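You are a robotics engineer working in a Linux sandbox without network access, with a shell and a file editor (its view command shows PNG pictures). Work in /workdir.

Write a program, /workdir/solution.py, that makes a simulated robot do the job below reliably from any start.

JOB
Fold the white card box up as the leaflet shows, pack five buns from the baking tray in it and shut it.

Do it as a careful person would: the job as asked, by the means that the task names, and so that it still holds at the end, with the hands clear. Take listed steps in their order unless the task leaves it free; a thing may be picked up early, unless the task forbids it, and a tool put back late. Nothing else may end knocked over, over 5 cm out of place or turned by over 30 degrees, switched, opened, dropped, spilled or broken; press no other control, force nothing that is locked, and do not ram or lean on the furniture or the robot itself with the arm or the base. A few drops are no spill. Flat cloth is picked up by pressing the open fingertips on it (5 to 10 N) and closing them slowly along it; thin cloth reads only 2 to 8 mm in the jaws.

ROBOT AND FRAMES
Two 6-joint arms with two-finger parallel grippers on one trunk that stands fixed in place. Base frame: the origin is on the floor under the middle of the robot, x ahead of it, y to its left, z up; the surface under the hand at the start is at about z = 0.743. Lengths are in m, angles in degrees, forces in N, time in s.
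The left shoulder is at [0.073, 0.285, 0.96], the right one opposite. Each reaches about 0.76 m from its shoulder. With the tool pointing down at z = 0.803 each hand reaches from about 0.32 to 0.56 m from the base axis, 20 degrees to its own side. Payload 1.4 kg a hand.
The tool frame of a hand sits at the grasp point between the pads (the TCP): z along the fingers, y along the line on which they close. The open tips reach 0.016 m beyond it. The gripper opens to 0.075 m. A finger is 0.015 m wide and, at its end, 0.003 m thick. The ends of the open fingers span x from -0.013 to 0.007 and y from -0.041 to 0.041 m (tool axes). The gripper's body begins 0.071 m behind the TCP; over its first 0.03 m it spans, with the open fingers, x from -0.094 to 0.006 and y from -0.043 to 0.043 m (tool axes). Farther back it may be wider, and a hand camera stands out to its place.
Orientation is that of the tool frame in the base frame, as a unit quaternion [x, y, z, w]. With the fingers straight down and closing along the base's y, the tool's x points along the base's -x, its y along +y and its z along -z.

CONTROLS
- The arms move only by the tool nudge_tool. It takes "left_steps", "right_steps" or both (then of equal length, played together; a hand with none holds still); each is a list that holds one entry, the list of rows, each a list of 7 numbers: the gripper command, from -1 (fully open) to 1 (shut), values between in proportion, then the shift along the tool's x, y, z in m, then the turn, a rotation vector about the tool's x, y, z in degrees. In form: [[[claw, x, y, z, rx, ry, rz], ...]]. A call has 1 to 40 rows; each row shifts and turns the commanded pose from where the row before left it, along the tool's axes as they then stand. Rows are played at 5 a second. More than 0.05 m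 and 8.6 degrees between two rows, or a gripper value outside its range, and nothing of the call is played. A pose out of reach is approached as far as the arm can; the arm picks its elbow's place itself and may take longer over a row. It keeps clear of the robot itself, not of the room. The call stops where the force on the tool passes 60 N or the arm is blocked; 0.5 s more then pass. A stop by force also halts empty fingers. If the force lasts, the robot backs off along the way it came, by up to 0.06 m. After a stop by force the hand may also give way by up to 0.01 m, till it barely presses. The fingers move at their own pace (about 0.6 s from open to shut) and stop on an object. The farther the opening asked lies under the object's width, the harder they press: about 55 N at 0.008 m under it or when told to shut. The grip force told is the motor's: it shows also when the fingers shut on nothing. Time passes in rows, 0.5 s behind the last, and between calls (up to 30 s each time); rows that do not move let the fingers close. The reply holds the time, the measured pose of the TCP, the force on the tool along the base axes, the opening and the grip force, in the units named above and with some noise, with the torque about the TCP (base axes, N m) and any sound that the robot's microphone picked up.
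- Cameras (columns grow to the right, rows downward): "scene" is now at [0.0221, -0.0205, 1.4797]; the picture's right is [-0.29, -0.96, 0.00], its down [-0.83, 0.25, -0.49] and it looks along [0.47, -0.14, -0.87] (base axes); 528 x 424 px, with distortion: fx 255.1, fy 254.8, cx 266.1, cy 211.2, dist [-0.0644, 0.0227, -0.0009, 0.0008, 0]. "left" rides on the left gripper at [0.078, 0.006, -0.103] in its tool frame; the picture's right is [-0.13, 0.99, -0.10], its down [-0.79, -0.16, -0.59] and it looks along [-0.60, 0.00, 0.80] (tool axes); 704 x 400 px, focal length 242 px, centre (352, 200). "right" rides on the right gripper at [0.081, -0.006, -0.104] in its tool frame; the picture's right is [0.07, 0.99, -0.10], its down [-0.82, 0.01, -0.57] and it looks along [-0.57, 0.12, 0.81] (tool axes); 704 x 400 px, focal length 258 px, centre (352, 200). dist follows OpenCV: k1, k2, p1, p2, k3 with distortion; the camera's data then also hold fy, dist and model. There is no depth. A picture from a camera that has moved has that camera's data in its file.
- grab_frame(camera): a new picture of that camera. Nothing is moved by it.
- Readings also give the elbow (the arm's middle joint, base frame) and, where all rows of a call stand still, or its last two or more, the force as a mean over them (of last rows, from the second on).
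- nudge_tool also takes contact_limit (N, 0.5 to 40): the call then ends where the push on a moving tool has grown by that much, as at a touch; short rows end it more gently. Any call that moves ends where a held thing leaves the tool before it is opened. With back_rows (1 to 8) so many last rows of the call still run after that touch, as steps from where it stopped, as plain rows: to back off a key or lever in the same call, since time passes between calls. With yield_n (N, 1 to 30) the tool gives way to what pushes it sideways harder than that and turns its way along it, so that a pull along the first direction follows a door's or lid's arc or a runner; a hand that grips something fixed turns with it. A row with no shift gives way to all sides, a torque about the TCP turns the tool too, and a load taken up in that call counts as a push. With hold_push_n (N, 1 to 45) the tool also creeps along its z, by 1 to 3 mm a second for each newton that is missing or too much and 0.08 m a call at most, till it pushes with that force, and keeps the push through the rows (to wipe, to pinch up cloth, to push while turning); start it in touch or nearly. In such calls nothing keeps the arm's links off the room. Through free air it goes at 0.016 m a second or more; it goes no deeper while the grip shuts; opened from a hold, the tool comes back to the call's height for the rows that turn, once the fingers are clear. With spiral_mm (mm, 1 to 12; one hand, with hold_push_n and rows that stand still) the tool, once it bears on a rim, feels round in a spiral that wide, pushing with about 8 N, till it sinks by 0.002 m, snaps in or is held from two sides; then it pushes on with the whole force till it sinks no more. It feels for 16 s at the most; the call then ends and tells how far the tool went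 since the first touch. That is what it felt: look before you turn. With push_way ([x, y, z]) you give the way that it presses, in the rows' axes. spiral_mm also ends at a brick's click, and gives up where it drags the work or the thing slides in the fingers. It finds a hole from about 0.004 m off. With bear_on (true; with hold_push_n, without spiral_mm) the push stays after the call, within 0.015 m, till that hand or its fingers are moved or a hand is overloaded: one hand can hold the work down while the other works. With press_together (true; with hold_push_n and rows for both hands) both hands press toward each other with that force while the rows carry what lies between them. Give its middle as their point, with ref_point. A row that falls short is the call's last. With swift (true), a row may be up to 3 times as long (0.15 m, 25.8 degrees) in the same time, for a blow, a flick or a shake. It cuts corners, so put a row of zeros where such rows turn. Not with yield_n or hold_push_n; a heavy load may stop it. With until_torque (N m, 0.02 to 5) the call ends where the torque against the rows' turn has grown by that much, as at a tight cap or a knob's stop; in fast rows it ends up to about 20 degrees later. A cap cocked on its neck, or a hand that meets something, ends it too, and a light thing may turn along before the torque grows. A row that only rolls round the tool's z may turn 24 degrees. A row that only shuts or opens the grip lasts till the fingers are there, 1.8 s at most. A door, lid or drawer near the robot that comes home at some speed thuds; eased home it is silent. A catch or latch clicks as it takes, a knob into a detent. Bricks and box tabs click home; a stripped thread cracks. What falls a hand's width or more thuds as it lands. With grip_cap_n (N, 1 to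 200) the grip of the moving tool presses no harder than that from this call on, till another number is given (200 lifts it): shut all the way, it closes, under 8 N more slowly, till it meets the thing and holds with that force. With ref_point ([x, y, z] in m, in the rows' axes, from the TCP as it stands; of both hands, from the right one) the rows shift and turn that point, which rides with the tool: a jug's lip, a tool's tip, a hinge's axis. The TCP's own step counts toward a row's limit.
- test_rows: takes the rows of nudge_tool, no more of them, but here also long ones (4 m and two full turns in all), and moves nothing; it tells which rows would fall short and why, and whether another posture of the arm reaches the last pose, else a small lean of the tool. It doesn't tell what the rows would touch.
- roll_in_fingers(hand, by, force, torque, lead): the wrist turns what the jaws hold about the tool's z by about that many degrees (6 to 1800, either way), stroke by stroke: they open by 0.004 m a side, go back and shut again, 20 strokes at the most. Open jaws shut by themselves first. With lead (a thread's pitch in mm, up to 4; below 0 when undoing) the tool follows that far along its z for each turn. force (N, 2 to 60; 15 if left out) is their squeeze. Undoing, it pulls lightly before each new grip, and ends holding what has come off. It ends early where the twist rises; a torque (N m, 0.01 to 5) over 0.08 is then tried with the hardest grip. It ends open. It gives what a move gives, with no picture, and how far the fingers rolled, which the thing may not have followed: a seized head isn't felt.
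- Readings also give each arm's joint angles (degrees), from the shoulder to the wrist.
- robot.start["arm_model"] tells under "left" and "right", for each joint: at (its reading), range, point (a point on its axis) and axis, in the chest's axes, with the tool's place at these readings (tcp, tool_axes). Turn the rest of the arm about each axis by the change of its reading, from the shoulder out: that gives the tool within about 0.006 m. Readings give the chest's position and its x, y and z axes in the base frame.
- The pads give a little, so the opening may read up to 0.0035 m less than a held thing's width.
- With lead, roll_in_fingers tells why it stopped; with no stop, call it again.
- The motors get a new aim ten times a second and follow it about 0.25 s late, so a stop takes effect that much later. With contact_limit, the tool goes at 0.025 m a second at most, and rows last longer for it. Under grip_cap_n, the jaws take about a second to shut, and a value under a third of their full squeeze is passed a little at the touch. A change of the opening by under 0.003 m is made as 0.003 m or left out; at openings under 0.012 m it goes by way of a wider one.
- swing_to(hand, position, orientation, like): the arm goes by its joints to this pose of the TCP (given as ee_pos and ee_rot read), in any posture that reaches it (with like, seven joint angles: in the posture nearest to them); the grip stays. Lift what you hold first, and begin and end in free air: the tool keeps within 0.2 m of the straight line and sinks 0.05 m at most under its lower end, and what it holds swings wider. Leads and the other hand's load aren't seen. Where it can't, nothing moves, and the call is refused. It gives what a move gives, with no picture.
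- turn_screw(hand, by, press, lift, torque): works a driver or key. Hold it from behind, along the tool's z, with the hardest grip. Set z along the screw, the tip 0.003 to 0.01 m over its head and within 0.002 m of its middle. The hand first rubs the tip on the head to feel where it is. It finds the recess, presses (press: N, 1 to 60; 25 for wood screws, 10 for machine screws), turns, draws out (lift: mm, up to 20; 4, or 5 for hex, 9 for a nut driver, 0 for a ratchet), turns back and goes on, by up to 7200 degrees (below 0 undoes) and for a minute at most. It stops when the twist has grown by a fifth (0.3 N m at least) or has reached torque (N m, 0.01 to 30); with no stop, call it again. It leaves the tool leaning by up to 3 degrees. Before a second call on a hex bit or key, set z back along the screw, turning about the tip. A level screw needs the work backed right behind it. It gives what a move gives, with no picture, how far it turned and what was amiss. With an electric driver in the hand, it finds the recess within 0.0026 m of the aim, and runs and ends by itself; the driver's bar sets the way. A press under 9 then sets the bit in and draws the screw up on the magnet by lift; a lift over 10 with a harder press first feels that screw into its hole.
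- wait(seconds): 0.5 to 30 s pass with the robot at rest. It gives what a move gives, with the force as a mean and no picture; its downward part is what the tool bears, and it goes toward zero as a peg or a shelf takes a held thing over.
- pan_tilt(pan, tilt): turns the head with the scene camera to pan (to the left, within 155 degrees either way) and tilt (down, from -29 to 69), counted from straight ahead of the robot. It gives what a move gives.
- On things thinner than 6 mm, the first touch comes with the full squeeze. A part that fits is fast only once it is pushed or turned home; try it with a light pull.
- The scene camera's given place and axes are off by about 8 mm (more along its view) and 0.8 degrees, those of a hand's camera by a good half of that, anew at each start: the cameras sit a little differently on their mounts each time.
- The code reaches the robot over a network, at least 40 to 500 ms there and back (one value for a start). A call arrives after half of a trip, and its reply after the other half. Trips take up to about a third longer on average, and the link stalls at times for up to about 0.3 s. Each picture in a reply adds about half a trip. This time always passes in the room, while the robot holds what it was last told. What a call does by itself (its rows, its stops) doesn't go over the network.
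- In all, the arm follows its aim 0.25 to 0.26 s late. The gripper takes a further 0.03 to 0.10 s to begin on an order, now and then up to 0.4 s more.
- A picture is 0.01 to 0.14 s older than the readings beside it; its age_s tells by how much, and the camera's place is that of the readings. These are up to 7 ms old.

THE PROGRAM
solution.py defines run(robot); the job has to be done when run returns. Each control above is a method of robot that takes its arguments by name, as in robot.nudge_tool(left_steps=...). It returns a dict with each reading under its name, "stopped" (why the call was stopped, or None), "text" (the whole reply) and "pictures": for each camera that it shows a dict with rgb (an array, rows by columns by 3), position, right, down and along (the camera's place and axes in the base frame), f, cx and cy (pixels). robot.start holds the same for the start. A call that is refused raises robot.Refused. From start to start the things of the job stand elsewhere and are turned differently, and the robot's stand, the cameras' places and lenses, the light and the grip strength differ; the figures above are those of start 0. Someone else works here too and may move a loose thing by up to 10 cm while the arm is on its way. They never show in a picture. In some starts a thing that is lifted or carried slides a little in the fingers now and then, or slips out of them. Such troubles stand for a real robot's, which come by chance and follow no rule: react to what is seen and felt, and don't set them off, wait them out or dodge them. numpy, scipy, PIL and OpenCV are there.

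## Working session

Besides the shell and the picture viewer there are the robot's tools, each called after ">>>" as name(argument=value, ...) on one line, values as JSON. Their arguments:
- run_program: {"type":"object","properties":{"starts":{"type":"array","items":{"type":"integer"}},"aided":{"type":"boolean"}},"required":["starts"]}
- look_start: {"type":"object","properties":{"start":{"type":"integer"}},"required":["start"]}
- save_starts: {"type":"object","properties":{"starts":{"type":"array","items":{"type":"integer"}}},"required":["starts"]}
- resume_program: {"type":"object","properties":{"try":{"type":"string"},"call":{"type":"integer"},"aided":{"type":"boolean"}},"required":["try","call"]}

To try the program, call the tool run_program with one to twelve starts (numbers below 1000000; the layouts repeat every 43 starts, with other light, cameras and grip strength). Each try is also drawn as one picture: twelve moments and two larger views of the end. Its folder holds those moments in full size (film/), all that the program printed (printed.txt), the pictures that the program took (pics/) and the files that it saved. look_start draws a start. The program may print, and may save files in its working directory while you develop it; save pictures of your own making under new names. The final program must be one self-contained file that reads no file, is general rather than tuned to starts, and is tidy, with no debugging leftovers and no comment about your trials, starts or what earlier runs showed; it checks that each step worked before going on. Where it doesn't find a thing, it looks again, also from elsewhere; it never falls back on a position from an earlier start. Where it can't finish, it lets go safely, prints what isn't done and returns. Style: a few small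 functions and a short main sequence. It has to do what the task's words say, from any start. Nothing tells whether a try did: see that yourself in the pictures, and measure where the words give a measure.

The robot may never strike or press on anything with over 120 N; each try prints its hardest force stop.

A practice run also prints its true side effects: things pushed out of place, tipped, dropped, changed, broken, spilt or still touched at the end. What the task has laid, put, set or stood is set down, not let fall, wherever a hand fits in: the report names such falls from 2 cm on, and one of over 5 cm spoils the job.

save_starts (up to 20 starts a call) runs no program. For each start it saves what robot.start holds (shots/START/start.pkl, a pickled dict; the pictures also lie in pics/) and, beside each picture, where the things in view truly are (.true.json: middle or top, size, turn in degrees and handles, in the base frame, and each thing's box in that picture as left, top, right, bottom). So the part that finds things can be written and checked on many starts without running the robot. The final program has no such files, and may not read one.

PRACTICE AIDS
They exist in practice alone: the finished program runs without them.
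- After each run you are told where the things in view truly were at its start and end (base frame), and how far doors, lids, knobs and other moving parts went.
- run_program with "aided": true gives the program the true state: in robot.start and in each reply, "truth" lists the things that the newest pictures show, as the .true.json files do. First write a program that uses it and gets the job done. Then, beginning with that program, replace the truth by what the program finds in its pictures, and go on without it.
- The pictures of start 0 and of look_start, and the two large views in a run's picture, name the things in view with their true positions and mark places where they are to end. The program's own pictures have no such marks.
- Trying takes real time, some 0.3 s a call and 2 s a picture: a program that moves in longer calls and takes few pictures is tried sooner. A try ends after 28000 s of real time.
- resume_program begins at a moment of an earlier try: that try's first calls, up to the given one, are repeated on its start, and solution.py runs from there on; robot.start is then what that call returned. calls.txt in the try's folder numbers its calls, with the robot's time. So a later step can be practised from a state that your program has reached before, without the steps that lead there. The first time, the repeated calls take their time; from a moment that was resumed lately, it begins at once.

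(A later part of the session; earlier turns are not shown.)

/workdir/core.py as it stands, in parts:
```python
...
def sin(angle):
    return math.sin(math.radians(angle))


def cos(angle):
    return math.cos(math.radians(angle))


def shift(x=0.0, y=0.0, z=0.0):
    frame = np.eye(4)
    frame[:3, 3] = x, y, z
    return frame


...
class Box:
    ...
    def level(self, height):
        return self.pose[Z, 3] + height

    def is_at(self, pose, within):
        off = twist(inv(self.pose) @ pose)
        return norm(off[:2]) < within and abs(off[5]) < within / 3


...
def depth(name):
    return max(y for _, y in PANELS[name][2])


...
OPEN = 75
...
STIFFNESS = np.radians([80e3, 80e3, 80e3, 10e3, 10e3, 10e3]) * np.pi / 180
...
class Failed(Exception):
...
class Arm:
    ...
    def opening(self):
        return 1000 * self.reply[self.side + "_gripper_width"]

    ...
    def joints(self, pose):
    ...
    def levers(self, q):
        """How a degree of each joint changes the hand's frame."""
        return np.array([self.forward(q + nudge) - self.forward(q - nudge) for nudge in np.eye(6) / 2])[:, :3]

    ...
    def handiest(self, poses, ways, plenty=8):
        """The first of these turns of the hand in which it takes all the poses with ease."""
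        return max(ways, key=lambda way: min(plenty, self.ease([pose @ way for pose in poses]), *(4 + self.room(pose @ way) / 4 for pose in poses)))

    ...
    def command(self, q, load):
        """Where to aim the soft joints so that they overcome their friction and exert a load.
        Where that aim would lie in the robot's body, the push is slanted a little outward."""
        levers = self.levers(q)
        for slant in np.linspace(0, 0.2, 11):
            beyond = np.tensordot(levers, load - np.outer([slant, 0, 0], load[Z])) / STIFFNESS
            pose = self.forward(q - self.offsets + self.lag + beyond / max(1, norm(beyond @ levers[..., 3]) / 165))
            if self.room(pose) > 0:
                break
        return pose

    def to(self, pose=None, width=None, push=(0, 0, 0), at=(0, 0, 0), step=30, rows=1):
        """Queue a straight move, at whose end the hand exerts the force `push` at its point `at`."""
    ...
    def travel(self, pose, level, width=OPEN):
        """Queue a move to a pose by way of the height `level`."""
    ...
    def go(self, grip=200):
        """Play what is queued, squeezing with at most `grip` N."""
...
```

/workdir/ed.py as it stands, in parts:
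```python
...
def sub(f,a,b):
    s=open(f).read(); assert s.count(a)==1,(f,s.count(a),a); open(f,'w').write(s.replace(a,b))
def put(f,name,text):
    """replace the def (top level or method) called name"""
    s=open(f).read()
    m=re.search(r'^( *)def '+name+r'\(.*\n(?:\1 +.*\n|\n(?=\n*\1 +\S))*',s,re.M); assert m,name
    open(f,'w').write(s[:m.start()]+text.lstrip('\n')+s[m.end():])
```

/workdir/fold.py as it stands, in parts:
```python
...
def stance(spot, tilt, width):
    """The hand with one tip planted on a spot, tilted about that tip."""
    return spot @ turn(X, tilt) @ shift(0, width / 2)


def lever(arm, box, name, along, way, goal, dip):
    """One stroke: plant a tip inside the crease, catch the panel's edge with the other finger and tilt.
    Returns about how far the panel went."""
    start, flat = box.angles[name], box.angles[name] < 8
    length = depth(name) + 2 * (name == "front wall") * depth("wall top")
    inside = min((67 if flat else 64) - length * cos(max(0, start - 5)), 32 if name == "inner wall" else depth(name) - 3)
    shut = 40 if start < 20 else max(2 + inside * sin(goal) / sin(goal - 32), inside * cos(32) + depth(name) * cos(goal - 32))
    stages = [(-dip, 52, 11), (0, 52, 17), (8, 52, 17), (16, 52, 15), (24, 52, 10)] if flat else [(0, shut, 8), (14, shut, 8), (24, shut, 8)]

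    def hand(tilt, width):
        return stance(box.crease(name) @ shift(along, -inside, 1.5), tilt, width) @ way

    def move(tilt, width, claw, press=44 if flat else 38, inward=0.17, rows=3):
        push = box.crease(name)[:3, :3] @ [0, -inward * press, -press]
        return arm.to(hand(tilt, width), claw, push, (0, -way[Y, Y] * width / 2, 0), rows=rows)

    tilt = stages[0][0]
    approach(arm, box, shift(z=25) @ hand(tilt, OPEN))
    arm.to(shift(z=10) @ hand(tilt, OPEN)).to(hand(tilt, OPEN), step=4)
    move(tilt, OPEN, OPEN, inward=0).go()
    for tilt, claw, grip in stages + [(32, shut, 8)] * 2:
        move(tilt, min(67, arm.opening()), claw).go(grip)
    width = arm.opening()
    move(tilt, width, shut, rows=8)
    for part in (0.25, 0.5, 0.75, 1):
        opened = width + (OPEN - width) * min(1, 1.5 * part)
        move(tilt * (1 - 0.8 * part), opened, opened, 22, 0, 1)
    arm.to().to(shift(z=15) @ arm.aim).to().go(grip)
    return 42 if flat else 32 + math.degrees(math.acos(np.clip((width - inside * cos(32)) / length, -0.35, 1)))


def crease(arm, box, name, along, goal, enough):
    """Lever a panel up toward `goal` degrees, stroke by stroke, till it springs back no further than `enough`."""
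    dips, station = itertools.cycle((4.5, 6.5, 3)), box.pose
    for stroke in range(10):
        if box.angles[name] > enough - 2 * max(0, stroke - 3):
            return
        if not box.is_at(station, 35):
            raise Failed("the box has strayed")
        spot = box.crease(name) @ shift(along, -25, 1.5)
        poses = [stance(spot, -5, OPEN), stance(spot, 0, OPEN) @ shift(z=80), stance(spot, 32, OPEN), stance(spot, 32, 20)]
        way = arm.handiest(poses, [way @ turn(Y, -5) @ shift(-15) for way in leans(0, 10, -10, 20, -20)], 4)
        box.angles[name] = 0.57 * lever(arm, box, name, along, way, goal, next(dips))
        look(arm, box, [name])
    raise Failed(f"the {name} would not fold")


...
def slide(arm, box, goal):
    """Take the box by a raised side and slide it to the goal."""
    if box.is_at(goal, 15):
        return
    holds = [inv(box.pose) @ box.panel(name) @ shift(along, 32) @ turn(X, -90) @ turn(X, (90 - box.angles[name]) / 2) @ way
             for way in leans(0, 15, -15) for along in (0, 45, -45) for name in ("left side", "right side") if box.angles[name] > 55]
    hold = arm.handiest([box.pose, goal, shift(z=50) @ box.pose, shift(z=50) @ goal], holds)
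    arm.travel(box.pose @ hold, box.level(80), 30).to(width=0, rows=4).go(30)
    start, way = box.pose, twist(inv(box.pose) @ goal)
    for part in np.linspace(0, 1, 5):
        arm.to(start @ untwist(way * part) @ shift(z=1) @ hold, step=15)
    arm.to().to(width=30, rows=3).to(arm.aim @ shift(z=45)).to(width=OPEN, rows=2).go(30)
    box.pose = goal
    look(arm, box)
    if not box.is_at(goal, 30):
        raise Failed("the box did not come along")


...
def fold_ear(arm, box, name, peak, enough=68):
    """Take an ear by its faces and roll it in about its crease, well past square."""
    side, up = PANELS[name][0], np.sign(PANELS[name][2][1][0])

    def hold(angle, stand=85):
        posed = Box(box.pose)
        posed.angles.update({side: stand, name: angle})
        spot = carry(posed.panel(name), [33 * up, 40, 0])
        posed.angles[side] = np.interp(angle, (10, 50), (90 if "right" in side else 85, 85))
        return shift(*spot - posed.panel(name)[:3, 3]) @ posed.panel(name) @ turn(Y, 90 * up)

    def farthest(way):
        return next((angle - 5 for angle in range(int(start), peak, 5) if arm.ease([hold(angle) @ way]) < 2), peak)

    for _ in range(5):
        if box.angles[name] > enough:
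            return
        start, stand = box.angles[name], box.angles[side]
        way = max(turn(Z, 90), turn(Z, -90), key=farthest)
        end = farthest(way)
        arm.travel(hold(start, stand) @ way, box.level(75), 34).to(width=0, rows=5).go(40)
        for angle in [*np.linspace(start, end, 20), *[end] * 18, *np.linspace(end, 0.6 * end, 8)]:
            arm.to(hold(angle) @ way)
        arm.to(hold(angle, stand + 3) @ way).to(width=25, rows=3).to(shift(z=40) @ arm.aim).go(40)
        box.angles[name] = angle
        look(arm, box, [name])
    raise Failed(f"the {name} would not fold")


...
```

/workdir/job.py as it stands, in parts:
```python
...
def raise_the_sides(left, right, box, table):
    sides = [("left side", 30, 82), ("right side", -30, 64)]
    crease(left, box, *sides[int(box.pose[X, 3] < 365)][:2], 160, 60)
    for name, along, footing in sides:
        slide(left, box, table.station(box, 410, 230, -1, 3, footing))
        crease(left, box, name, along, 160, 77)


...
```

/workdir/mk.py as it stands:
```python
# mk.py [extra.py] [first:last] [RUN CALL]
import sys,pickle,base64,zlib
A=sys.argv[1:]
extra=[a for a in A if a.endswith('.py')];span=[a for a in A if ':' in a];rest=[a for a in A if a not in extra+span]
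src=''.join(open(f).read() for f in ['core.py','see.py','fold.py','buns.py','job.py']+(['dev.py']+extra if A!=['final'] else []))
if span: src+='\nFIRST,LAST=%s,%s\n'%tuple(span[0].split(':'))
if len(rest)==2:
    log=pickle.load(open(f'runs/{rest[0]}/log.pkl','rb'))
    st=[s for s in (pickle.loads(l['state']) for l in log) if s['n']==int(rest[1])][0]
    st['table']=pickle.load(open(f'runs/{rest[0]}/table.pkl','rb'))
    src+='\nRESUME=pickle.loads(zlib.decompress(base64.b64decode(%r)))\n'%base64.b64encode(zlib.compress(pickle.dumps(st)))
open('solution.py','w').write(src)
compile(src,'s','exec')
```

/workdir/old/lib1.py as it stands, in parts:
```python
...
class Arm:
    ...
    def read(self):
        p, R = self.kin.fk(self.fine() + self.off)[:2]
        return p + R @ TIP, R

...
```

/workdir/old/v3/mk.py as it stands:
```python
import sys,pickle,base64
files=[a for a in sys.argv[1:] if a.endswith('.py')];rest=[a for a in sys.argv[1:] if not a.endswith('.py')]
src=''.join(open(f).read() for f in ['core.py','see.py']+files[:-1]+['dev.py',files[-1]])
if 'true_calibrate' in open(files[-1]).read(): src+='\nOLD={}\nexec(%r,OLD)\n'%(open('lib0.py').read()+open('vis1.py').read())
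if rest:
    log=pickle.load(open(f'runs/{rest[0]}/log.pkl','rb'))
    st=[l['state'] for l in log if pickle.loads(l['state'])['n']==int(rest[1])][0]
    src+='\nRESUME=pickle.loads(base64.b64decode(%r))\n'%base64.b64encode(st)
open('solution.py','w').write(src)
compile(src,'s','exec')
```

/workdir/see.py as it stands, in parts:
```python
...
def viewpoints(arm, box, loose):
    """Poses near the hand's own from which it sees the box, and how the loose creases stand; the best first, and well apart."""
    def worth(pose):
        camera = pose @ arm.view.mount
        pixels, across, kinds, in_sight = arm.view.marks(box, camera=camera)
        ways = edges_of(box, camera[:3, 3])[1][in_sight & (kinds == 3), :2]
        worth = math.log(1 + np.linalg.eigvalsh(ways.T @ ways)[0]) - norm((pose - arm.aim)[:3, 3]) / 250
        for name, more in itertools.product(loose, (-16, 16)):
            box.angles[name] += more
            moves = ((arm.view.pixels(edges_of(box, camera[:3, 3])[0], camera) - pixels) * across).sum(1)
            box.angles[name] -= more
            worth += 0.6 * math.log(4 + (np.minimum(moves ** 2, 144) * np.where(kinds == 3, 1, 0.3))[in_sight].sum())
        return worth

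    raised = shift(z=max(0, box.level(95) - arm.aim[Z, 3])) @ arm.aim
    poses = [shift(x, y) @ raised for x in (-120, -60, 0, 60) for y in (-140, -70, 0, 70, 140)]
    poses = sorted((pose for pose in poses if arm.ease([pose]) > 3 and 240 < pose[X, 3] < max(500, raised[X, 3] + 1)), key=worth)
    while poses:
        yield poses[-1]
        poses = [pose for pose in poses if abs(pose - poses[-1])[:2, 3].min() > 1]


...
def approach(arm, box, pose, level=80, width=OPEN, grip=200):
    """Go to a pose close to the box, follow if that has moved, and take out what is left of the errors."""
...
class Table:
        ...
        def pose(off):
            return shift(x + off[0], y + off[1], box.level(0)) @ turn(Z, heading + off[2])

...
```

View /workdir/runs/074_start28/film.png

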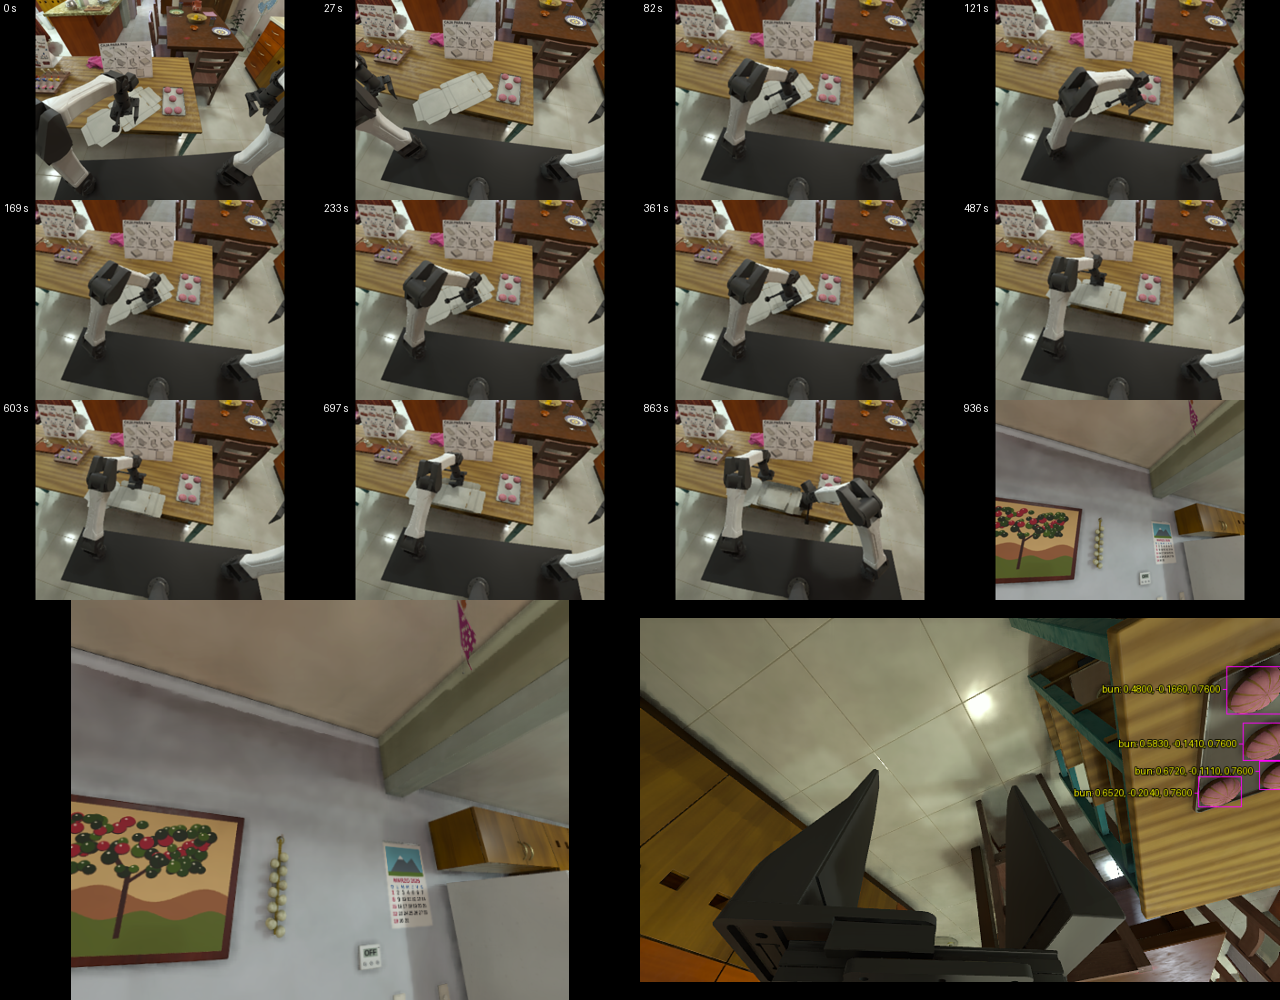

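```bash
cd /workdir && cat ed.py && mkdir -p old/v4 && cp core.py see.py fold.py buns.py job.py old/v4/ && python3 - <<'E'
from ed import *
sub('core.py','beyond / max(1, norm(beyond @ levers[..., 3]) / 165))','beyond / max(1, abs(beyond).max() / 24))')
put('fold.py','lever','''def lever(arm, box, name, along, way, goal, dip):
    """One stroke: plant a tip inside the crease, catch the panel's edge with the other finger and tilt.
    Returns about how far the panel went."""
    start, flat = box.angles[name], box.angles[name] < 8
    length = depth(name) + 2 * (name == "front wall") * depth("wall top")
    inside = min((67 if flat else 64) - length * cos(max(0, start - 5)), 32 if name == "inner wall" else depth(name) + 5)
    shut = max(2 + inside * sin(goal) / sin(goal - 32), inside * cos(32) + depth(name) * cos(goal - 32))
    bite = [(-dip, 20, 11), (0, 12, 20), (3, 4, 30), (7, 4, 30), (11, 4, 30), (17, 4, 22), (24, 5, 15), (32, 5, 11)]
    bend = [(0, 35, 8), (14, 8, 8), (24, 7, 8), (32, 7, 8)] if start < 30 else [(tilt, 22, 8) for tilt in (0, 14, 24, 32, 32)]

    def hand(tilt, width):
        return stance(box.crease(name) @ shift(along, -inside, 1.5), tilt, width) @ way

    def move(tilt, width, claw, press=44 if flat else 33, inward=0.12, rows=3):
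        push = box.crease(name)[:3, :3] @ [0, -inward * press, -press]
        return arm.to(hand(tilt, width), claw, push, (0, -way[Y, Y] * width / 2, 0), rows=rows)

    tilt = -dip * flat
    approach(arm, box, shift(z=25) @ hand(tilt, OPEN))
    arm.to(shift(z=10) @ hand(tilt, OPEN)).to(hand(tilt, OPEN), step=4)
    move(tilt, OPEN, OPEN, inward=0).go()
    for tilt, closing, grip in bite if flat else bend:
        move(tilt, min(67, arm.opening()), max(shut, arm.opening() - closing)).go(grip)
    width = arm.opening()
    move(tilt, width, arm.width, rows=8)
    for part in (0.25, 0.5, 0.75, 1):
        opened = width + (OPEN - width) * min(1, 1.5 * part)
        move(tilt * (1 - 0.8 * part), opened, opened, 22, 0, 1)
    arm.to().to(shift(z=15) @ arm.aim).to().go(grip)
    return 42 if flat else 32 + math.degrees(math.acos(np.clip((width - inside * cos(32)) / length, -0.35, 1)))
''')
sub('fold.py','itertools.cycle((4.5, 6.5, 3))','itertools.cycle((3.5, 2, 5))')
sub('fold.py','''            raise Failed("the box has strayed")
''','''            slide(arm, box, station)
''')
sub('fold.py','''    if box.is_at(goal, 15):
        return
    holds =''','''    holds =''')
sub('fold.py','''    hold = arm.handiest([box.pose, goal,''','''    if box.is_at(goal, 15) or not holds:
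        return
    hold = arm.handiest([box.pose, goal,''')
sub('fold.py','''        arm.travel(hold(start, stand) @ way, box.level(75), 34)''','''        arm.travel(shift(*box.pose[:3, Y] * 150 * ("front" in name) + (0, 0, 60)) @ hold(start, stand) @ way, box.level(90), 34)
        arm.travel(hold(start, stand) @ way, box.level(75), 34)''')
sub('job.py','[:2], 160, 60)','[:2], 145, 60)')
sub('job.py','along, 160, 77)','along, 145, 77)')
sub('see.py','''    poses = sorted((pose for pose in poses if arm.ease''','''    apart = lambda pose: norm((pose - arm.other.aim)[:2, 3])
    poses = [pose for pose in poses if apart(pose) >= min(220, apart(raised))]
    poses = sorted((pose for pose in poses if arm.ease''')
E
cat > t22.py <<'E'
import sys,pickle,numpy as np
exec(open('off.py').read())
for run in sys.argv[1:]:
    log=pickle.load(open(f'runs/{run}/log.pkl','rb'))
    for l in log:
        if l['call']!='nudge_tool': continue
        st=pickle.loads(l['state']);n=st['n']
        a=Arm(types.SimpleNamespace(start=st['start']),'right');a.__dict__.update(st['right']);a.reply=l
        if norm(a.load[:,3])<40: continue
        q=a.joints(a.aim);lev=a.levers(q)
        b=np.tensordot(lev,a.load)/STIFFNESS
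        print(run,n,b,norm(b@lev[...,3]).round(),l['right_force'])
E
python3 t22.py 073_start0 | head; cat dry.py | head -50
```

```text
import re
def sub(f,a,b):
    s=open(f).read(); assert s.count(a)==1,(f,s.count(a),a); open(f,'w').write(s.replace(a,b))
def put(f,name,text):
    """replace the def (top level or method) called name"""
    s=open(f).read()
    m=re.search(r'^( *)def '+name+r'\(.*\n(?:\1 +.*\n|\n(?=\n*\1 +\S))*',s,re.M); assert m,name
    open(f,'w').write(s[:m.start()]+text.lstrip('\n')+s[m.end():])
073_start0 1290 [ 0.  15.6  7.7  0.1 -0.3  0. ] 189.0 [0.4, -2.2, 40.5]
073_start0 1292 [ 0.  15.6  7.7  0.1 -0.3  0. ] 189.0 [-0.3, -3.5, 40.8]
073_start0 1294 [ 0.  15.6  7.7  0.1 -0.3  0. ] 189.0 [1.1, -0.4, 40.6]
exec(''.join(open(f+'.py').read() for f in 'core see fold buns job'.split()))
import pickle,sys,types
from lay import layout
class Fake:
    class Refused(Exception): pass
    def __init__(s,S): s.start=S;s.r=dict(S,stopped=None,text='click');s.t=0;s.n=0
    def test_rows(s,**k): return {'text':''}
    def pan_tilt(s,**k): pass
    def wait(s,**k): return s.r
    def nudge_tool(s,grip_cap_n=0,**k):
        s.r=dict(s.r);s.n+=1
        for key,v in k.items():
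            side=key[:-6];T=shift(*s.r[side+'_ee_pos']);T[:3,:3]=Rotation.from_quat(s.r[side+'_ee_rot']).as_matrix()
            for row in v[0]: T=T@untwist(row[1:])
            s.t+=len(v[0])/5+.7
            s.r[side+'_ee_pos'],s.r[side+'_ee_rot']=T[:3,3],Rotation.from_matrix(T[:3,:3]).as_quat()
            s.r[side+'_gripper_width']=max((1-row[0])/2*.075,.05 if grip_cap_n<5 else .002)
        return s.r
import lay
exec(''.join(open(f+'.py').read() for f in 'core see fold buns job'.split()))
for st in map(int,sys.argv[1:]):
    robot=Fake(pickle.load(open(f'shots/{st}/start.pkl','rb')))
    bs,_,b=layout(st);b=b[0];first=[shift(*np.multiply(1000,b['centre']))@turn(Z,b['yaw'])]
    BUNS=[np.multiply(1000,u['centre']) for u in bs]
    def find_blank(view,box):
        box.pose=first.pop() if first else shift(410,230,box.level(0))@turn(Z,b['yaw']);return 1
    Table.view=lambda s:None;Table.chart=lambda *a:None;Table.station=lambda s,box,x,y,h,*a,**k:shift(x,y,box.level(0))@turn(Z,h)
    Arm.view=types.SimpleNamespace(play=np.zeros(6),share=1);glance=lambda arm:arm.view
    true_up_bracket=match=locate=lambda *a,**k:1
    def look(arm,box,loose=()):
        arm.travel(arm.over(arm.aim,box.level(95)),0).to().go()
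        for n in loose: box.angles[n]+=8*(box.angles[n]>70)
    find_buns=lambda view,box:list(BUNS)
    if st==int(sys.argv[1]): real=move_bun
    def move_bun(arm,box,bun,seat,*a):
        real(arm,box,bun,seat,*a);bun[:]=carry(box.pose,[*seat,15])
    run(robot);print(st,round(robot.t),robot.n,end='; ')
```

```bash
cd /workdir && python3 - <<'E'
from ed import *
sub('core.py','beyond / max(1, abs(beyond).max() / 24))','beyond / max(1, abs(beyond).max() / 24, norm(beyond @ levers[..., 3]) / 170))')
E
python3 dry.py 7 0 8 10 20 28 && python3 mk.py
```

```text
7 973 422; 0 988 426; 8 990 429; 10 989 429; 20 991 429; 28 1000 430; 
```

>>> run_program(starts=[7,0,8,10,20,28], aided=true)

```text
start 7: the program ran to its end; ended at 898 s after 786 calls; force stops 0; side effects: none; picture: runs/075_start7/film.png
truly, at the start (base frame, m): white card box middle [0.414, 0.245, 0.733], turned -1.0 degrees; bun middle [0.472, -0.262, 0.748], turned 77.0 degrees; white card box inside top [0.414, 0.246, 0.734], turned -1.0 degrees; bun middle [0.467, -0.172, 0.748], turned -101.0 degrees; bun middle [0.406, -0.224, 0.748], turned 42.0 degrees; bun middle [0.528, -0.089, 0.748], turned -33.0 degrees; bun middle [0.431, -0.041, 0.748], turned 81.0 degrees; white card box front wall middle [0.412, 0.123, 0.733], turned to -0.0 degrees (shut 90.0, open 0.0); white card box left front ear middle [0.296, 0.124, 0.733], turned to -0.0 degrees (shut 90.0, open 0.0); white card box wall top middle [0.412, 0.096, 0.733], turned to -0.0 degrees (shut 90.0, open 0.0); baking tray middle [0.461, -0.153, 0.736], turned -12.0 degrees; white card box inner wall middle [0.412, 0.068, 0.733], turned to 0.0 degrees (shut 90.0, open 0.0); white card box left side middle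 [0.297, 0.246, 0.733], turned to 0.0 degrees (shut 90.0, open 0.0); white card box right front ear middle [0.528, 0.121, 0.733], turned to -0.0 degrees (shut 90.0, open 0.0); white card box right side middle [0.53, 0.243, 0.733], turned to 0.0 degrees (shut 90.0, open 0.0); white card box back wall middle [0.415, 0.366, 0.733], turned to -0.0 degrees (shut 90.0, open 0.0)
truly, at the end (base frame, m): white card box middle [0.377, 0.186, 0.733], turned -19.0 degrees; bun middle [0.472, -0.262, 0.748], turned 77.0 degrees; white card box inside top [0.378, 0.187, 0.734], turned -19.0 degrees; bun middle [0.467, -0.172, 0.748], turned -101.0 degrees; bun middle [0.406, -0.224, 0.748], turned 42.0 degrees; bun middle [0.528, -0.089, 0.748], turned -33.0 degrees; bun middle [0.431, -0.041, 0.748], turned 81.0 degrees; white card box left back ear middle [0.345, 0.298, 0.76], turned to 85.9 degrees (shut 90.0, open 0.0); white card box lid middle [0.456, 0.41, 0.733], turned to -0.0 degrees (shut 90.0, open 0.0); white card box back wall middle [0.417, 0.3, 0.733], turned to 0.0 degrees (shut 90.0, open 0.0); white card box left side middle [0.288, 0.217, 0.757], turned to 83.3 degrees (shut 90.0, open 0.0); white card box right back ear middle [0.472, 0.253, 0.76], turned to 86.4 degrees (shut 90.0, open 0.0); white card box right lid wing middle [0.557, 0.378, 0.733], turned to 0.0 degrees (shut 90.0, open 0.0); white card box left front ear middle [0.283, 0.116, 0.76], turned to 82.7 degrees (shut 90.0, open 0.0)
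truly, parts that move: white card box front wall turns from 90 (shut) to 0 (open) degrees: -0 at the start, -3.4 to 91.5 on the way, 54 at the end; white card box left front ear turns from 90 (shut) to 0 (open) degrees: -0 at the start, -13.2 to 141.2 on the way, 82.7 at the end; white card box wall top turns from 90 (shut) to 0 (open) degrees: -0 at the start, -0 to 71.1 on the way, 38.8 at the end; white card box inner wall turns from 90 (shut) to 0 (open) degrees: 0 at the start, 0 to 133.7 on the way, 73.1 at the end; white card box left side turns from 90 (shut) to 0 (open) degrees: 0 at the start, 0 to 140.9 on the way, 83.3 at the end; white card box right front ear turns from 90 (shut) to 0 (open) degrees: -0 at the start, -2.1 to 140.5 on the way, 82.7 at the end; white card box right side turns from 90 (shut) to 0 (open) degrees: 0 at the start, 0 to 135.2 on the way, 83.3 at the end; white card box back wall turns from 90 (shut) to 0 (open) degrees: -0 at the start, -0.2 to 1.3 on the way, 0 at the end
Trying to lock the front: the tabs did not click home.
Trying to lock the front: the tabs did not click home.
Trying to lock the front: the tabs did not click home.

start 0: the program ran to its end; ended at 1124 s after 829 calls; force stops 0; side effects: none; picture: runs/075_start0/film.png
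truly, at the start (base frame, m): white card box middle [0.449, 0.038, 0.744], turned -4.0 degrees; bun middle [0.418, -0.237, 0.759], turned -158.0 degrees; white card box inside top [0.449, 0.04, 0.746], turned -4.0 degrees; bun middle [0.327, -0.416, 0.759], turned 102.0 degrees; bun middle [0.479, -0.296, 0.759], turned 156.0 degrees; bun middle [0.349, -0.343, 0.759], turned -112.0 degrees; bun middle [0.258, -0.351, 0.759], turned -38.0 degrees; baking tray middle [0.371, -0.322, 0.748], turned 125.0 degrees; white card box left side middle [0.333, 0.045, 0.744], turned to 0.0 degrees (shut 90.0, open 0.0); white card box left front ear middle [0.326, -0.077, 0.744], turned to -0.0 degrees (shut 90.0, open 0.0); white card box left back ear middle [0.341, 0.166, 0.744], turned to 0.0 degrees (shut 90.0, open 0.0); white card box front wall middle [0.442, -0.083, 0.744], turned to -0.0 degrees (shut 90.0, open 0.0); white card box wall top middle [0.44, -0.111, 0.744], turned to -0.0 degrees (shut 90.0, open 0.0); white card box inner wall middle [0.438, -0.138, 0.744], turned to 0.0 degrees (shut 90.0, open 0.0); white card box back wall middle [0.457, 0.159, 0.744], turned to -0.0 degrees (shut 90.0, open 0.0); white card box right side middle [0.565, 0.031, 0.744], turned to 0.0 degrees (shut 90.0, open 0.0)
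truly, at the end (base frame, m): white card box middle [0.379, 0.192, 0.744], turned -21.0 degrees; bun middle [0.418, -0.237, 0.759], turned -158.0 degrees; white card box inside top [0.38, 0.194, 0.746], turned -21.0 degrees; bun middle [0.327, -0.416, 0.759], turned 102.0 degrees; bun middle [0.479, -0.296, 0.759], turned 156.0 degrees; bun middle [0.349, -0.343, 0.759], turned -112.0 degrees; bun middle [0.258, -0.351, 0.759], turned -38.0 degrees; baking tray middle [0.371, -0.322, 0.748], turned 125.0 degrees; white card box lid middle [0.463, 0.414, 0.745], turned to -0.0 degrees (shut 90.0, open 0.0); white card box back wall middle [0.422, 0.306, 0.745], turned to 0.0 degrees (shut 90.0, open 0.0); white card box right back ear middle [0.475, 0.257, 0.772], turned to 86.5 degrees (shut 90.0, open 0.0); white card box right lid wing middle [0.563, 0.38, 0.745], turned to 0.1 degrees (shut 90.0, open 0.0); white card box left front ear middle [0.284, 0.124, 0.772], turned to 82.9 degrees (shut 90.0, open 0.0)
truly, parts that move: white card box left side turns from 90 (shut) to 0 (open) degrees: 0 at the start, 0 to 137.7 on the way, 83.7 at the end; white card box left front ear turns from 90 (shut) to 0 (open) degrees: -0 at the start, -6.8 to 140.9 on the way, 82.9 at the end; white card box left back ear turns from 90 (shut) to 0 (open) degrees: 0 at the start, -6.8 to 151.6 on the way, 86.9 at the end; white card box front wall turns from 90 (shut) to 0 (open) degrees: -0 at the start, -1.9 to 92.8 on the way, 53.5 at the end; white card box wall top turns from 90 (shut) to 0 (open) degrees: -0 at the start, -0.1 to 74.2 on the way, 39.2 at the end; white card box inner wall turns from 90 (shut) to 0 (open) degrees: 0 at the start, 0 to 138.8 on the way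, 73.4 at the end; white card box back wall turns from 90 (shut) to 0 (open) degrees: -0 at the start, -0.3 to 0.9 on the way, 0 at the end; white card box right side turns from 90 (shut) to 0 (open) degrees: 0 at the start, 0 to 134.5 on the way, 83.7 at the end
Trying to lock the front: the tabs did not click home.
Trying to lock the front: the tabs did not click home.
Trying to lock the front: the tabs did not click home.

start 8: the program ran to its end; ended at 1003 s after 763 calls; force stops 1, the hardest at 60 N; side effects: none; picture: runs/075_start8/film.png
truly, at the start (base frame, m): white card box middle [0.441, 0.195, 0.743], turned 11.0 degrees; bun middle [0.519, -0.124, 0.759], turned -74.0 degrees; white card box inside top [0.44, 0.196, 0.744], turned 11.0 degrees; bun middle [0.367, -0.158, 0.759], turned 98.0 degrees; bun middle [0.461, -0.17, 0.759], turned 111.0 degrees; bun middle [0.408, -0.231, 0.759], turned -46.0 degrees; bun middle [0.565, -0.178, 0.759], turned 106.0 degrees; white card box left front ear middle [0.35, 0.052, 0.743], turned to -0.0 degrees (shut 90.0, open 0.0); white card box left side middle [0.327, 0.173, 0.743], turned to 0.0 degrees (shut 90.0, open 0.0); white card box front wall middle [0.463, 0.075, 0.743], turned to -0.0 degrees (shut 90.0, open 0.0); white card box wall top middle [0.469, 0.048, 0.743], turned to -0.0 degrees (shut 90.0, open 0.0); white card box inner wall middle [0.474, 0.021, 0.743], turned to 0.0 degrees (shut 90.0, open 0.0); white card box left back ear middle [0.304, 0.291, 0.743], turned to 0.0 degrees (shut 90.0, open 0.0); white card box back wall middle [0.418, 0.314, 0.743], turned to -0.0 degrees (shut 90.0, open 0.0); baking tray middle [0.467, -0.178, 0.746],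 turned 107.0 degrees; white card box right front ear middle [0.578, 0.096, 0.743], turned to -0.0 degrees (shut 90.0, open 0.0)
truly, at the end (base frame, m): white card box middle [0.377, 0.202, 0.743], turned -19.0 degrees; bun middle [0.519, -0.124, 0.759], turned -74.0 degrees; white card box inside top [0.378, 0.203, 0.744], turned -19.0 degrees; bun middle [0.367, -0.158, 0.759], turned 98.0 degrees; bun middle [0.461, -0.17, 0.759], turned 111.0 degrees; bun middle [0.408, -0.231, 0.759], turned -46.0 degrees; bun middle [0.565, -0.178, 0.759], turned 106.0 degrees; white card box left lid wing middle [0.354, 0.464, 0.743], turned to 0.2 degrees (shut 90.0, open 0.0); white card box left back ear middle [0.343, 0.313, 0.771], turned to 86.7 degrees (shut 90.0, open 0.0); white card box lid middle [0.453, 0.426, 0.743], turned to -0.0 degrees (shut 90.0, open 0.0); white card box lid flap middle [0.489, 0.532, 0.743], turned to 0.0 degrees (shut 90.0, open 0.0); white card box back wall middle [0.416, 0.317, 0.743], turned to 0.0 degrees (shut 90.0, open 0.0); white card box left side middle [0.287, 0.232, 0.767], turned to 80.7 degrees (shut 90.0, open 0.0); white card box right back ear middle [0.473, 0.27, 0.771], turned to 86.3 degrees (shut 90.0, open 0.0); white card box right lid wing middle [0.555, 0.395, 0.743], turned to 0.2 degrees (shut 90.0, open 0.0); white card box left front ear middle [0.283, 0.131, 0.771], turned to 82.0 degrees (shut 90.0, open 0.0)
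truly, parts that move: white card box left front ear turns from 90 (shut) to 0 (open) degrees: -0 at the start, -5.5 to 140.8 on the way, 82 at the end; white card box left side turns from 90 (shut) to 0 (open) degrees: 0 at the start, 0 to 137 on the way, 80.7 at the end; white card box front wall turns from 90 (shut) to 0 (open) degrees: -0 at the start, -2.1 to 91.8 on the way, 51.9 at the end; white card box wall top turns from 90 (shut) to 0 (open) degrees: -0 at the start, -0.1 to 78.3 on the way, 33.3 at the end; white card box inner wall turns from 90 (shut) to 0 (open) degrees: 0 at the start, 0 to 137.4 on the way, 68.2 at the end; white card box left back ear turns from 90 (shut) to 0 (open) degrees: 0 at the start, -5.5 to 151.6 on the way, 86.7 at the end; white card box back wall turns from 90 (shut) to 0 (open) degrees: -0 at the start, -0.5 to 0.1 on the way, 0 at the end; white card box right front ear turns from 90 (shut) to 0 (open) degrees: -0 at the start, -5.4 to 141.3 on the way, 82.4 at the end
Trying to lock the front: the tabs did not click home.
Trying to lock the front: the tabs did not click home.
Trying to lock the front: the right arm was stopped on its way.

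start 10: the program ran to its end; ended at 972 s after 812 calls; force stops 0; side effects: none; picture: runs/075_start10/film.png
truly, at the start (base frame, m): white card box middle [0.42, 0.288, 0.738], turned -35.0 degrees; bun middle [0.377, -0.019, 0.754], turned -151.0 degrees; white card box inside top [0.421, 0.289, 0.74], turned -35.0 degrees; bun middle [0.362, -0.192, 0.754], turned 58.0 degrees; bun middle [0.397, -0.1, 0.754], turned -61.0 degrees; bun middle [0.439, -0.182, 0.754], turned -171.0 degrees; bun middle [0.456, -0.014, 0.754], turned -25.0 degrees; baking tray middle [0.405, -0.091, 0.742], turned 0.0 degrees; white card box inner wall middle [0.318, 0.144, 0.738], turned to 0.0 degrees (shut 90.0, open 0.0); white card box wall top middle [0.334, 0.166, 0.738], turned to -0.0 degrees (shut 90.0, open 0.0); white card box front wall middle [0.35, 0.189, 0.738], turned to -0.0 degrees (shut 90.0, open 0.0); white card box left front ear middle [0.255, 0.255, 0.738], turned to -0.0 degrees (shut 90.0, open 0.0); white card box right front ear middle [0.444, 0.121, 0.738], turned to -0.0 degrees (shut 90.0, open 0.0); white card box left side middle [0.325, 0.355, 0.738], turned to 0.0 degrees (shut 90.0, open 0.0); white card box right side middle [0.515, 0.221, 0.738], turned to 0.0 degrees (shut 90.0, open 0.0); white card box back wall middle [0.49, 0.387, 0.738], turned to -0.0 degrees (shut 90.0, open 0.0)
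truly, at the end (base frame, m): white card box middle [0.354, 0.235, 0.739], turned -15.0 degrees; bun middle [0.377, -0.019, 0.754], turned -151.0 degrees; white card box inside top [0.355, 0.236, 0.74], turned -15.0 degrees; bun middle [0.362, -0.192, 0.754], turned 58.0 degrees; bun middle [0.397, -0.1, 0.754], turned -61.0 degrees; bun middle [0.439, -0.182, 0.754], turned -171.0 degrees; bun middle [0.456, -0.014, 0.754], turned -25.0 degrees; white card box lid middle [0.415, 0.464, 0.739], turned to -0.0 degrees (shut 90.0, open 0.0); white card box back wall middle [0.385, 0.352, 0.739], turned to 0.0 degrees (shut 90.0, open 0.0); white card box right back ear middle [0.446, 0.308, 0.768], turned to 86.9 degrees (shut 90.0, open 0.0); white card box right lid wing middle [0.519, 0.44, 0.739], turned to 0.1 degrees (shut 90.0, open 0.0); white card box left front ear middle [0.262, 0.158, 0.77], turned to 81.9 degrees (shut 90.0, open 0.0); white card box right side middle [0.447, 0.21, 0.763], turned to 78.8 degrees (shut 90.0, open 0.0); white card box inner wall middle [0.327, 0.131, 0.798], turned to 73.2 degrees (shut 90.0, open 0.0); white card box front wall middle [0.326, 0.127, 0.759], turned to 54.2 degrees (shut 90.0, open 0.0); white card box wall top middle [0.322, 0.112, 0.782], turned to 18.7 degrees (shut 90.0, open 0.0)
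truly, parts that move: white card box inner wall turns from 90 (shut) to 0 (open) degrees: 0 at the start, 0 to 123.5 on the way, 73.2 at the end; white card box wall top turns from 90 (shut) to 0 (open) degrees: -0 at the start, -0.2 to 35.9 on the way, 18.7 at the end; white card box front wall turns from 90 (shut) to 0 (open) degrees: -0 at the start, -3.1 to 94.5 on the way, 54.2 at the end; white card box left front ear turns from 90 (shut) to 0 (open) degrees: -0 at the start, -0.3 to 140.5 on the way, 81.9 at the end; white card box right front ear turns from 90 (shut) to 0 (open) degrees: -0 at the start, -2 to 141.4 on the way, 82.3 at the end; white card box left side turns from 90 (shut) to 0 (open) degrees: 0 at the start, 0 to 132.8 on the way, 74.5 at the end; white card box right side turns from 90 (shut) to 0 (open) degrees: 0 at the start, 0 to 135.2 on the way, 78.8 at the end; white card box back wall turns from 90 (shut) to 0 (open) degrees: -0 at the start, -1.6 to 0.3 on the way, 0 at the end
Trying to lock the front: the tabs did not click home.
Trying to lock the front: the tabs did not click home.
Trying to lock the front: the tabs did not click home.

start 20: the program ran to its end; ended at 1214 s after 805 calls; force stops 0; side effects: none; picture: runs/075_start20/film.png
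truly, at the start (base frame, m): white card box middle [0.273, 0.279, 0.732], turned 8.0 degrees; bun middle [0.485, 0.007, 0.747], turned -153.0 degrees; white card box inside top [0.273, 0.28, 0.733], turned 8.0 degrees; bun middle [0.45, -0.18, 0.747], turned 8.0 degrees; bun middle [0.41, -0.018, 0.747], turned 88.0 degrees; bun middle [0.376, -0.167, 0.747], turned -177.0 degrees; bun middle [0.401, -0.105, 0.747], turned -103.0 degrees; baking tray middle [0.427, -0.092, 0.736], turned -9.0 degrees; white card box right front ear middle [0.405, 0.174, 0.732], turned to -0.0 degrees (shut 90.0, open 0.0); white card box front wall middle [0.29, 0.158, 0.732], turned to -0.0 degrees (shut 90.0, open 0.0); white card box wall top middle [0.294, 0.131, 0.732], turned to -0.0 degrees (shut 90.0, open 0.0); white card box inner wall middle [0.298, 0.104, 0.732], turned to 0.0 degrees (shut 90.0, open 0.0); white card box right side middle [0.388, 0.295, 0.732], turned to 0.0 degrees (shut 90.0, open 0.0); white card box left front ear middle [0.176, 0.141, 0.732], turned to -0.0 degrees (shut 90.0, open 0.0); white card box right back ear middle [0.37, 0.415, 0.732], turned to 0.0 degrees (shut 90.0, open 0.0); white card box back wall middle [0.256, 0.399, 0.732], turned to -0.0 degrees (shut 90.0, open 0.0)
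truly, at the end (base frame, m): white card box middle [0.362, 0.226, 0.732], turned -15.0 degrees; bun middle [0.485, 0.007, 0.747], turned -153.0 degrees; white card box inside top [0.363, 0.228, 0.734], turned -15.0 degrees; bun middle [0.45, -0.18, 0.747], turned 8.0 degrees; bun middle [0.41, -0.018, 0.747], turned 88.0 degrees; bun middle [0.376, -0.167, 0.747], turned -177.0 degrees; bun middle [0.401, -0.105, 0.747], turned -103.0 degrees; white card box back wall middle [0.393, 0.344, 0.732], turned to -0.0 degrees (shut 90.0, open 0.0); white card box right back ear middle [0.452, 0.301, 0.76], turned to 87.1 degrees (shut 90.0, open 0.0); white card box left front ear middle [0.274, 0.149, 0.76], turned to 82.3 degrees (shut 90.0, open 0.0); white card box right side middle [0.454, 0.202, 0.756], turned to 82.7 degrees (shut 90.0, open 0.0); white card box inner wall middle [0.336, 0.127, 0.785], turned to 71.9 degrees (shut 90.0, open 0.0); white card box front wall middle [0.334, 0.119, 0.752], turned to 53.2 degrees (shut 90.0, open 0.0); white card box wall top middle [0.33, 0.105, 0.775], turned to 39.2 degrees (shut 90.0, open 0.0)
truly, parts that move: white card box right front ear turns from 90 (shut) to 0 (open) degrees: -0 at the start, -4.5 to 140.6 on the way, 82.1 at the end; white card box front wall turns from 90 (shut) to 0 (open) degrees: -0 at the start, -2.8 to 91.3 on the way, 53.2 at the end; white card box wall top turns from 90 (shut) to 0 (open) degrees: -0 at the start, -0.2 to 71.6 on the way, 39.2 at the end; white card box inner wall turns from 90 (shut) to 0 (open) degrees: 0 at the start, 0 to 132.2 on the way, 71.9 at the end; white card box right side turns from 90 (shut) to 0 (open) degrees: 0 at the start, 0 to 136.4 on the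 way, 82.7 at the end; white card box left front ear turns from 90 (shut) to 0 (open) degrees: -0 at the start, -2.8 to 140.6 on the way, 82.3 at the end; white card box right back ear turns from 90 (shut) to 0 (open) degrees: 0 at the start, -4.5 to 151.7 on the way, 87.1 at the end; white card box back wall turns from 90 (shut) to 0 (open) degrees: -0 at the start, -0.2 to 0.7 on the way, -0 at the end
Trying to lock the front: the tabs did not click home.
Trying to lock the front: the tabs did not click home.
Trying to lock the front: the tabs did not click home.

start 28: the program ran to its end; ended at 1157 s after 779 calls; force stops 0; side effects: none; picture: runs/075_start28/film.png
truly, at the start (base frame, m): white card box middle [0.538, 0.15, 0.745], turned 36.0 degrees; bun middle [0.583, -0.141, 0.76], turned 67.0 degrees; white card box inside top [0.537, 0.151, 0.747], turned 36.0 degrees; bun middle [0.672, -0.111, 0.76], turned -2.0 degrees; bun middle [0.481, -0.098, 0.76], turned -98.0 degrees; bun middle [0.652, -0.204, 0.76], turned 14.0 degrees; bun middle [0.48, -0.166, 0.76], turned 115.0 degrees; white card box left back ear middle [0.373, 0.179, 0.745], turned to 0.0 degrees (shut 90.0, open 0.0); white card box left lid wing middle [0.31, 0.281, 0.745], turned to 0.0 degrees (shut 90.0, open 0.0); white card box left side middle [0.444, 0.081, 0.745], turned to 0.0 degrees (shut 90.0, open 0.0); white card box back wall middle [0.466, 0.248, 0.745], turned to -0.0 degrees (shut 90.0, open 0.0); white card box lid middle [0.398, 0.341, 0.745], turned to -0.0 degrees (shut 90.0, open 0.0); white card box left front ear middle [0.516, -0.017, 0.745], turned to -0.0 degrees (shut 90.0, open 0.0); white card box lid flap middle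 [0.332, 0.431, 0.745], turned to -0.0 degrees (shut 90.0, open 0.0); white card box right back ear middle [0.56, 0.316, 0.745], turned to 0.0 degrees (shut 90.0, open 0.0); white card box front wall middle [0.609, 0.052, 0.745], turned to -0.0 degrees (shut 90.0, open 0.0)
truly, at the end (base frame, m): white card box middle [0.45, 0.147, 0.745], turned -18.0 degrees; bun middle [0.583, -0.141, 0.76], turned 67.0 degrees; bun middle [0.672, -0.111, 0.76], turned -2.0 degrees; bun middle [0.481, -0.098, 0.76], turned -98.0 degrees; bun middle [0.652, -0.204, 0.76], turned 14.0 degrees; bun middle [0.48, -0.166, 0.76], turned 115.0 degrees; white card box left lid wing middle [0.423, 0.408, 0.746], turned to 1.3 degrees (shut 90.0, open 0.0); white card box left back ear middle [0.416, 0.257, 0.772], turned to 86.9 degrees (shut 90.0, open 0.0); white card box lid middle [0.523, 0.373, 0.745], turned to -0.0 degrees (shut 90.0, open 0.0); white card box lid flap middle [0.558, 0.479, 0.745], turned to 0.0 degrees (shut 90.0, open 0.0); white card box left side middle [0.361, 0.176, 0.77], turned to 83.9 degrees (shut 90.0, open 0.0); white card box back wall middle [0.488, 0.262, 0.745], turned to -0.0 degrees (shut 90.0, open 0.0)
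truly, parts that move: white card box left back ear turns from 90 (shut) to 0 (open) degrees: 0 at the start, -10.7 to 151.5 on the way, 86.9 at the end; white card box left lid wing turns from 90 (shut) to 0 (open) degrees: 0 at the start, 0 to 1.4 on the way, 1.3 at the end; white card box left side turns from 90 (shut) to 0 (open) degrees: 0 at the start, 0 to 139.3 on the way, 83.9 at the end; white card box back wall turns from 90 (shut) to 0 (open) degrees: -0 at the start, -1.1 to 4.5 on the way, -0 at the end; white card box lid turns from 90 (shut) to 0 (open) degrees: -0 at the start, -0.2 to 0.2 on the way, -0 at the end; white card box left front ear turns from 90 (shut) to 0 (open) degrees: -0 at the start, -10.7 to 140.7 on the way, 83.1 at the end; white card box lid flap turns from 90 (shut) to 0 (open) degrees: -0 at the start, -0 to -0 on the way, 0 at the end; white card box right back ear turns from 90 (shut) to 0 (open) degrees: 0 at the start, -3.5 to 151.2 on the way, 86.6 at the end
Trying to lock the front: the tabs did not click home.
Trying to lock the front: the tabs did not click home.
Trying to lock the front: the tabs did not click home.
```

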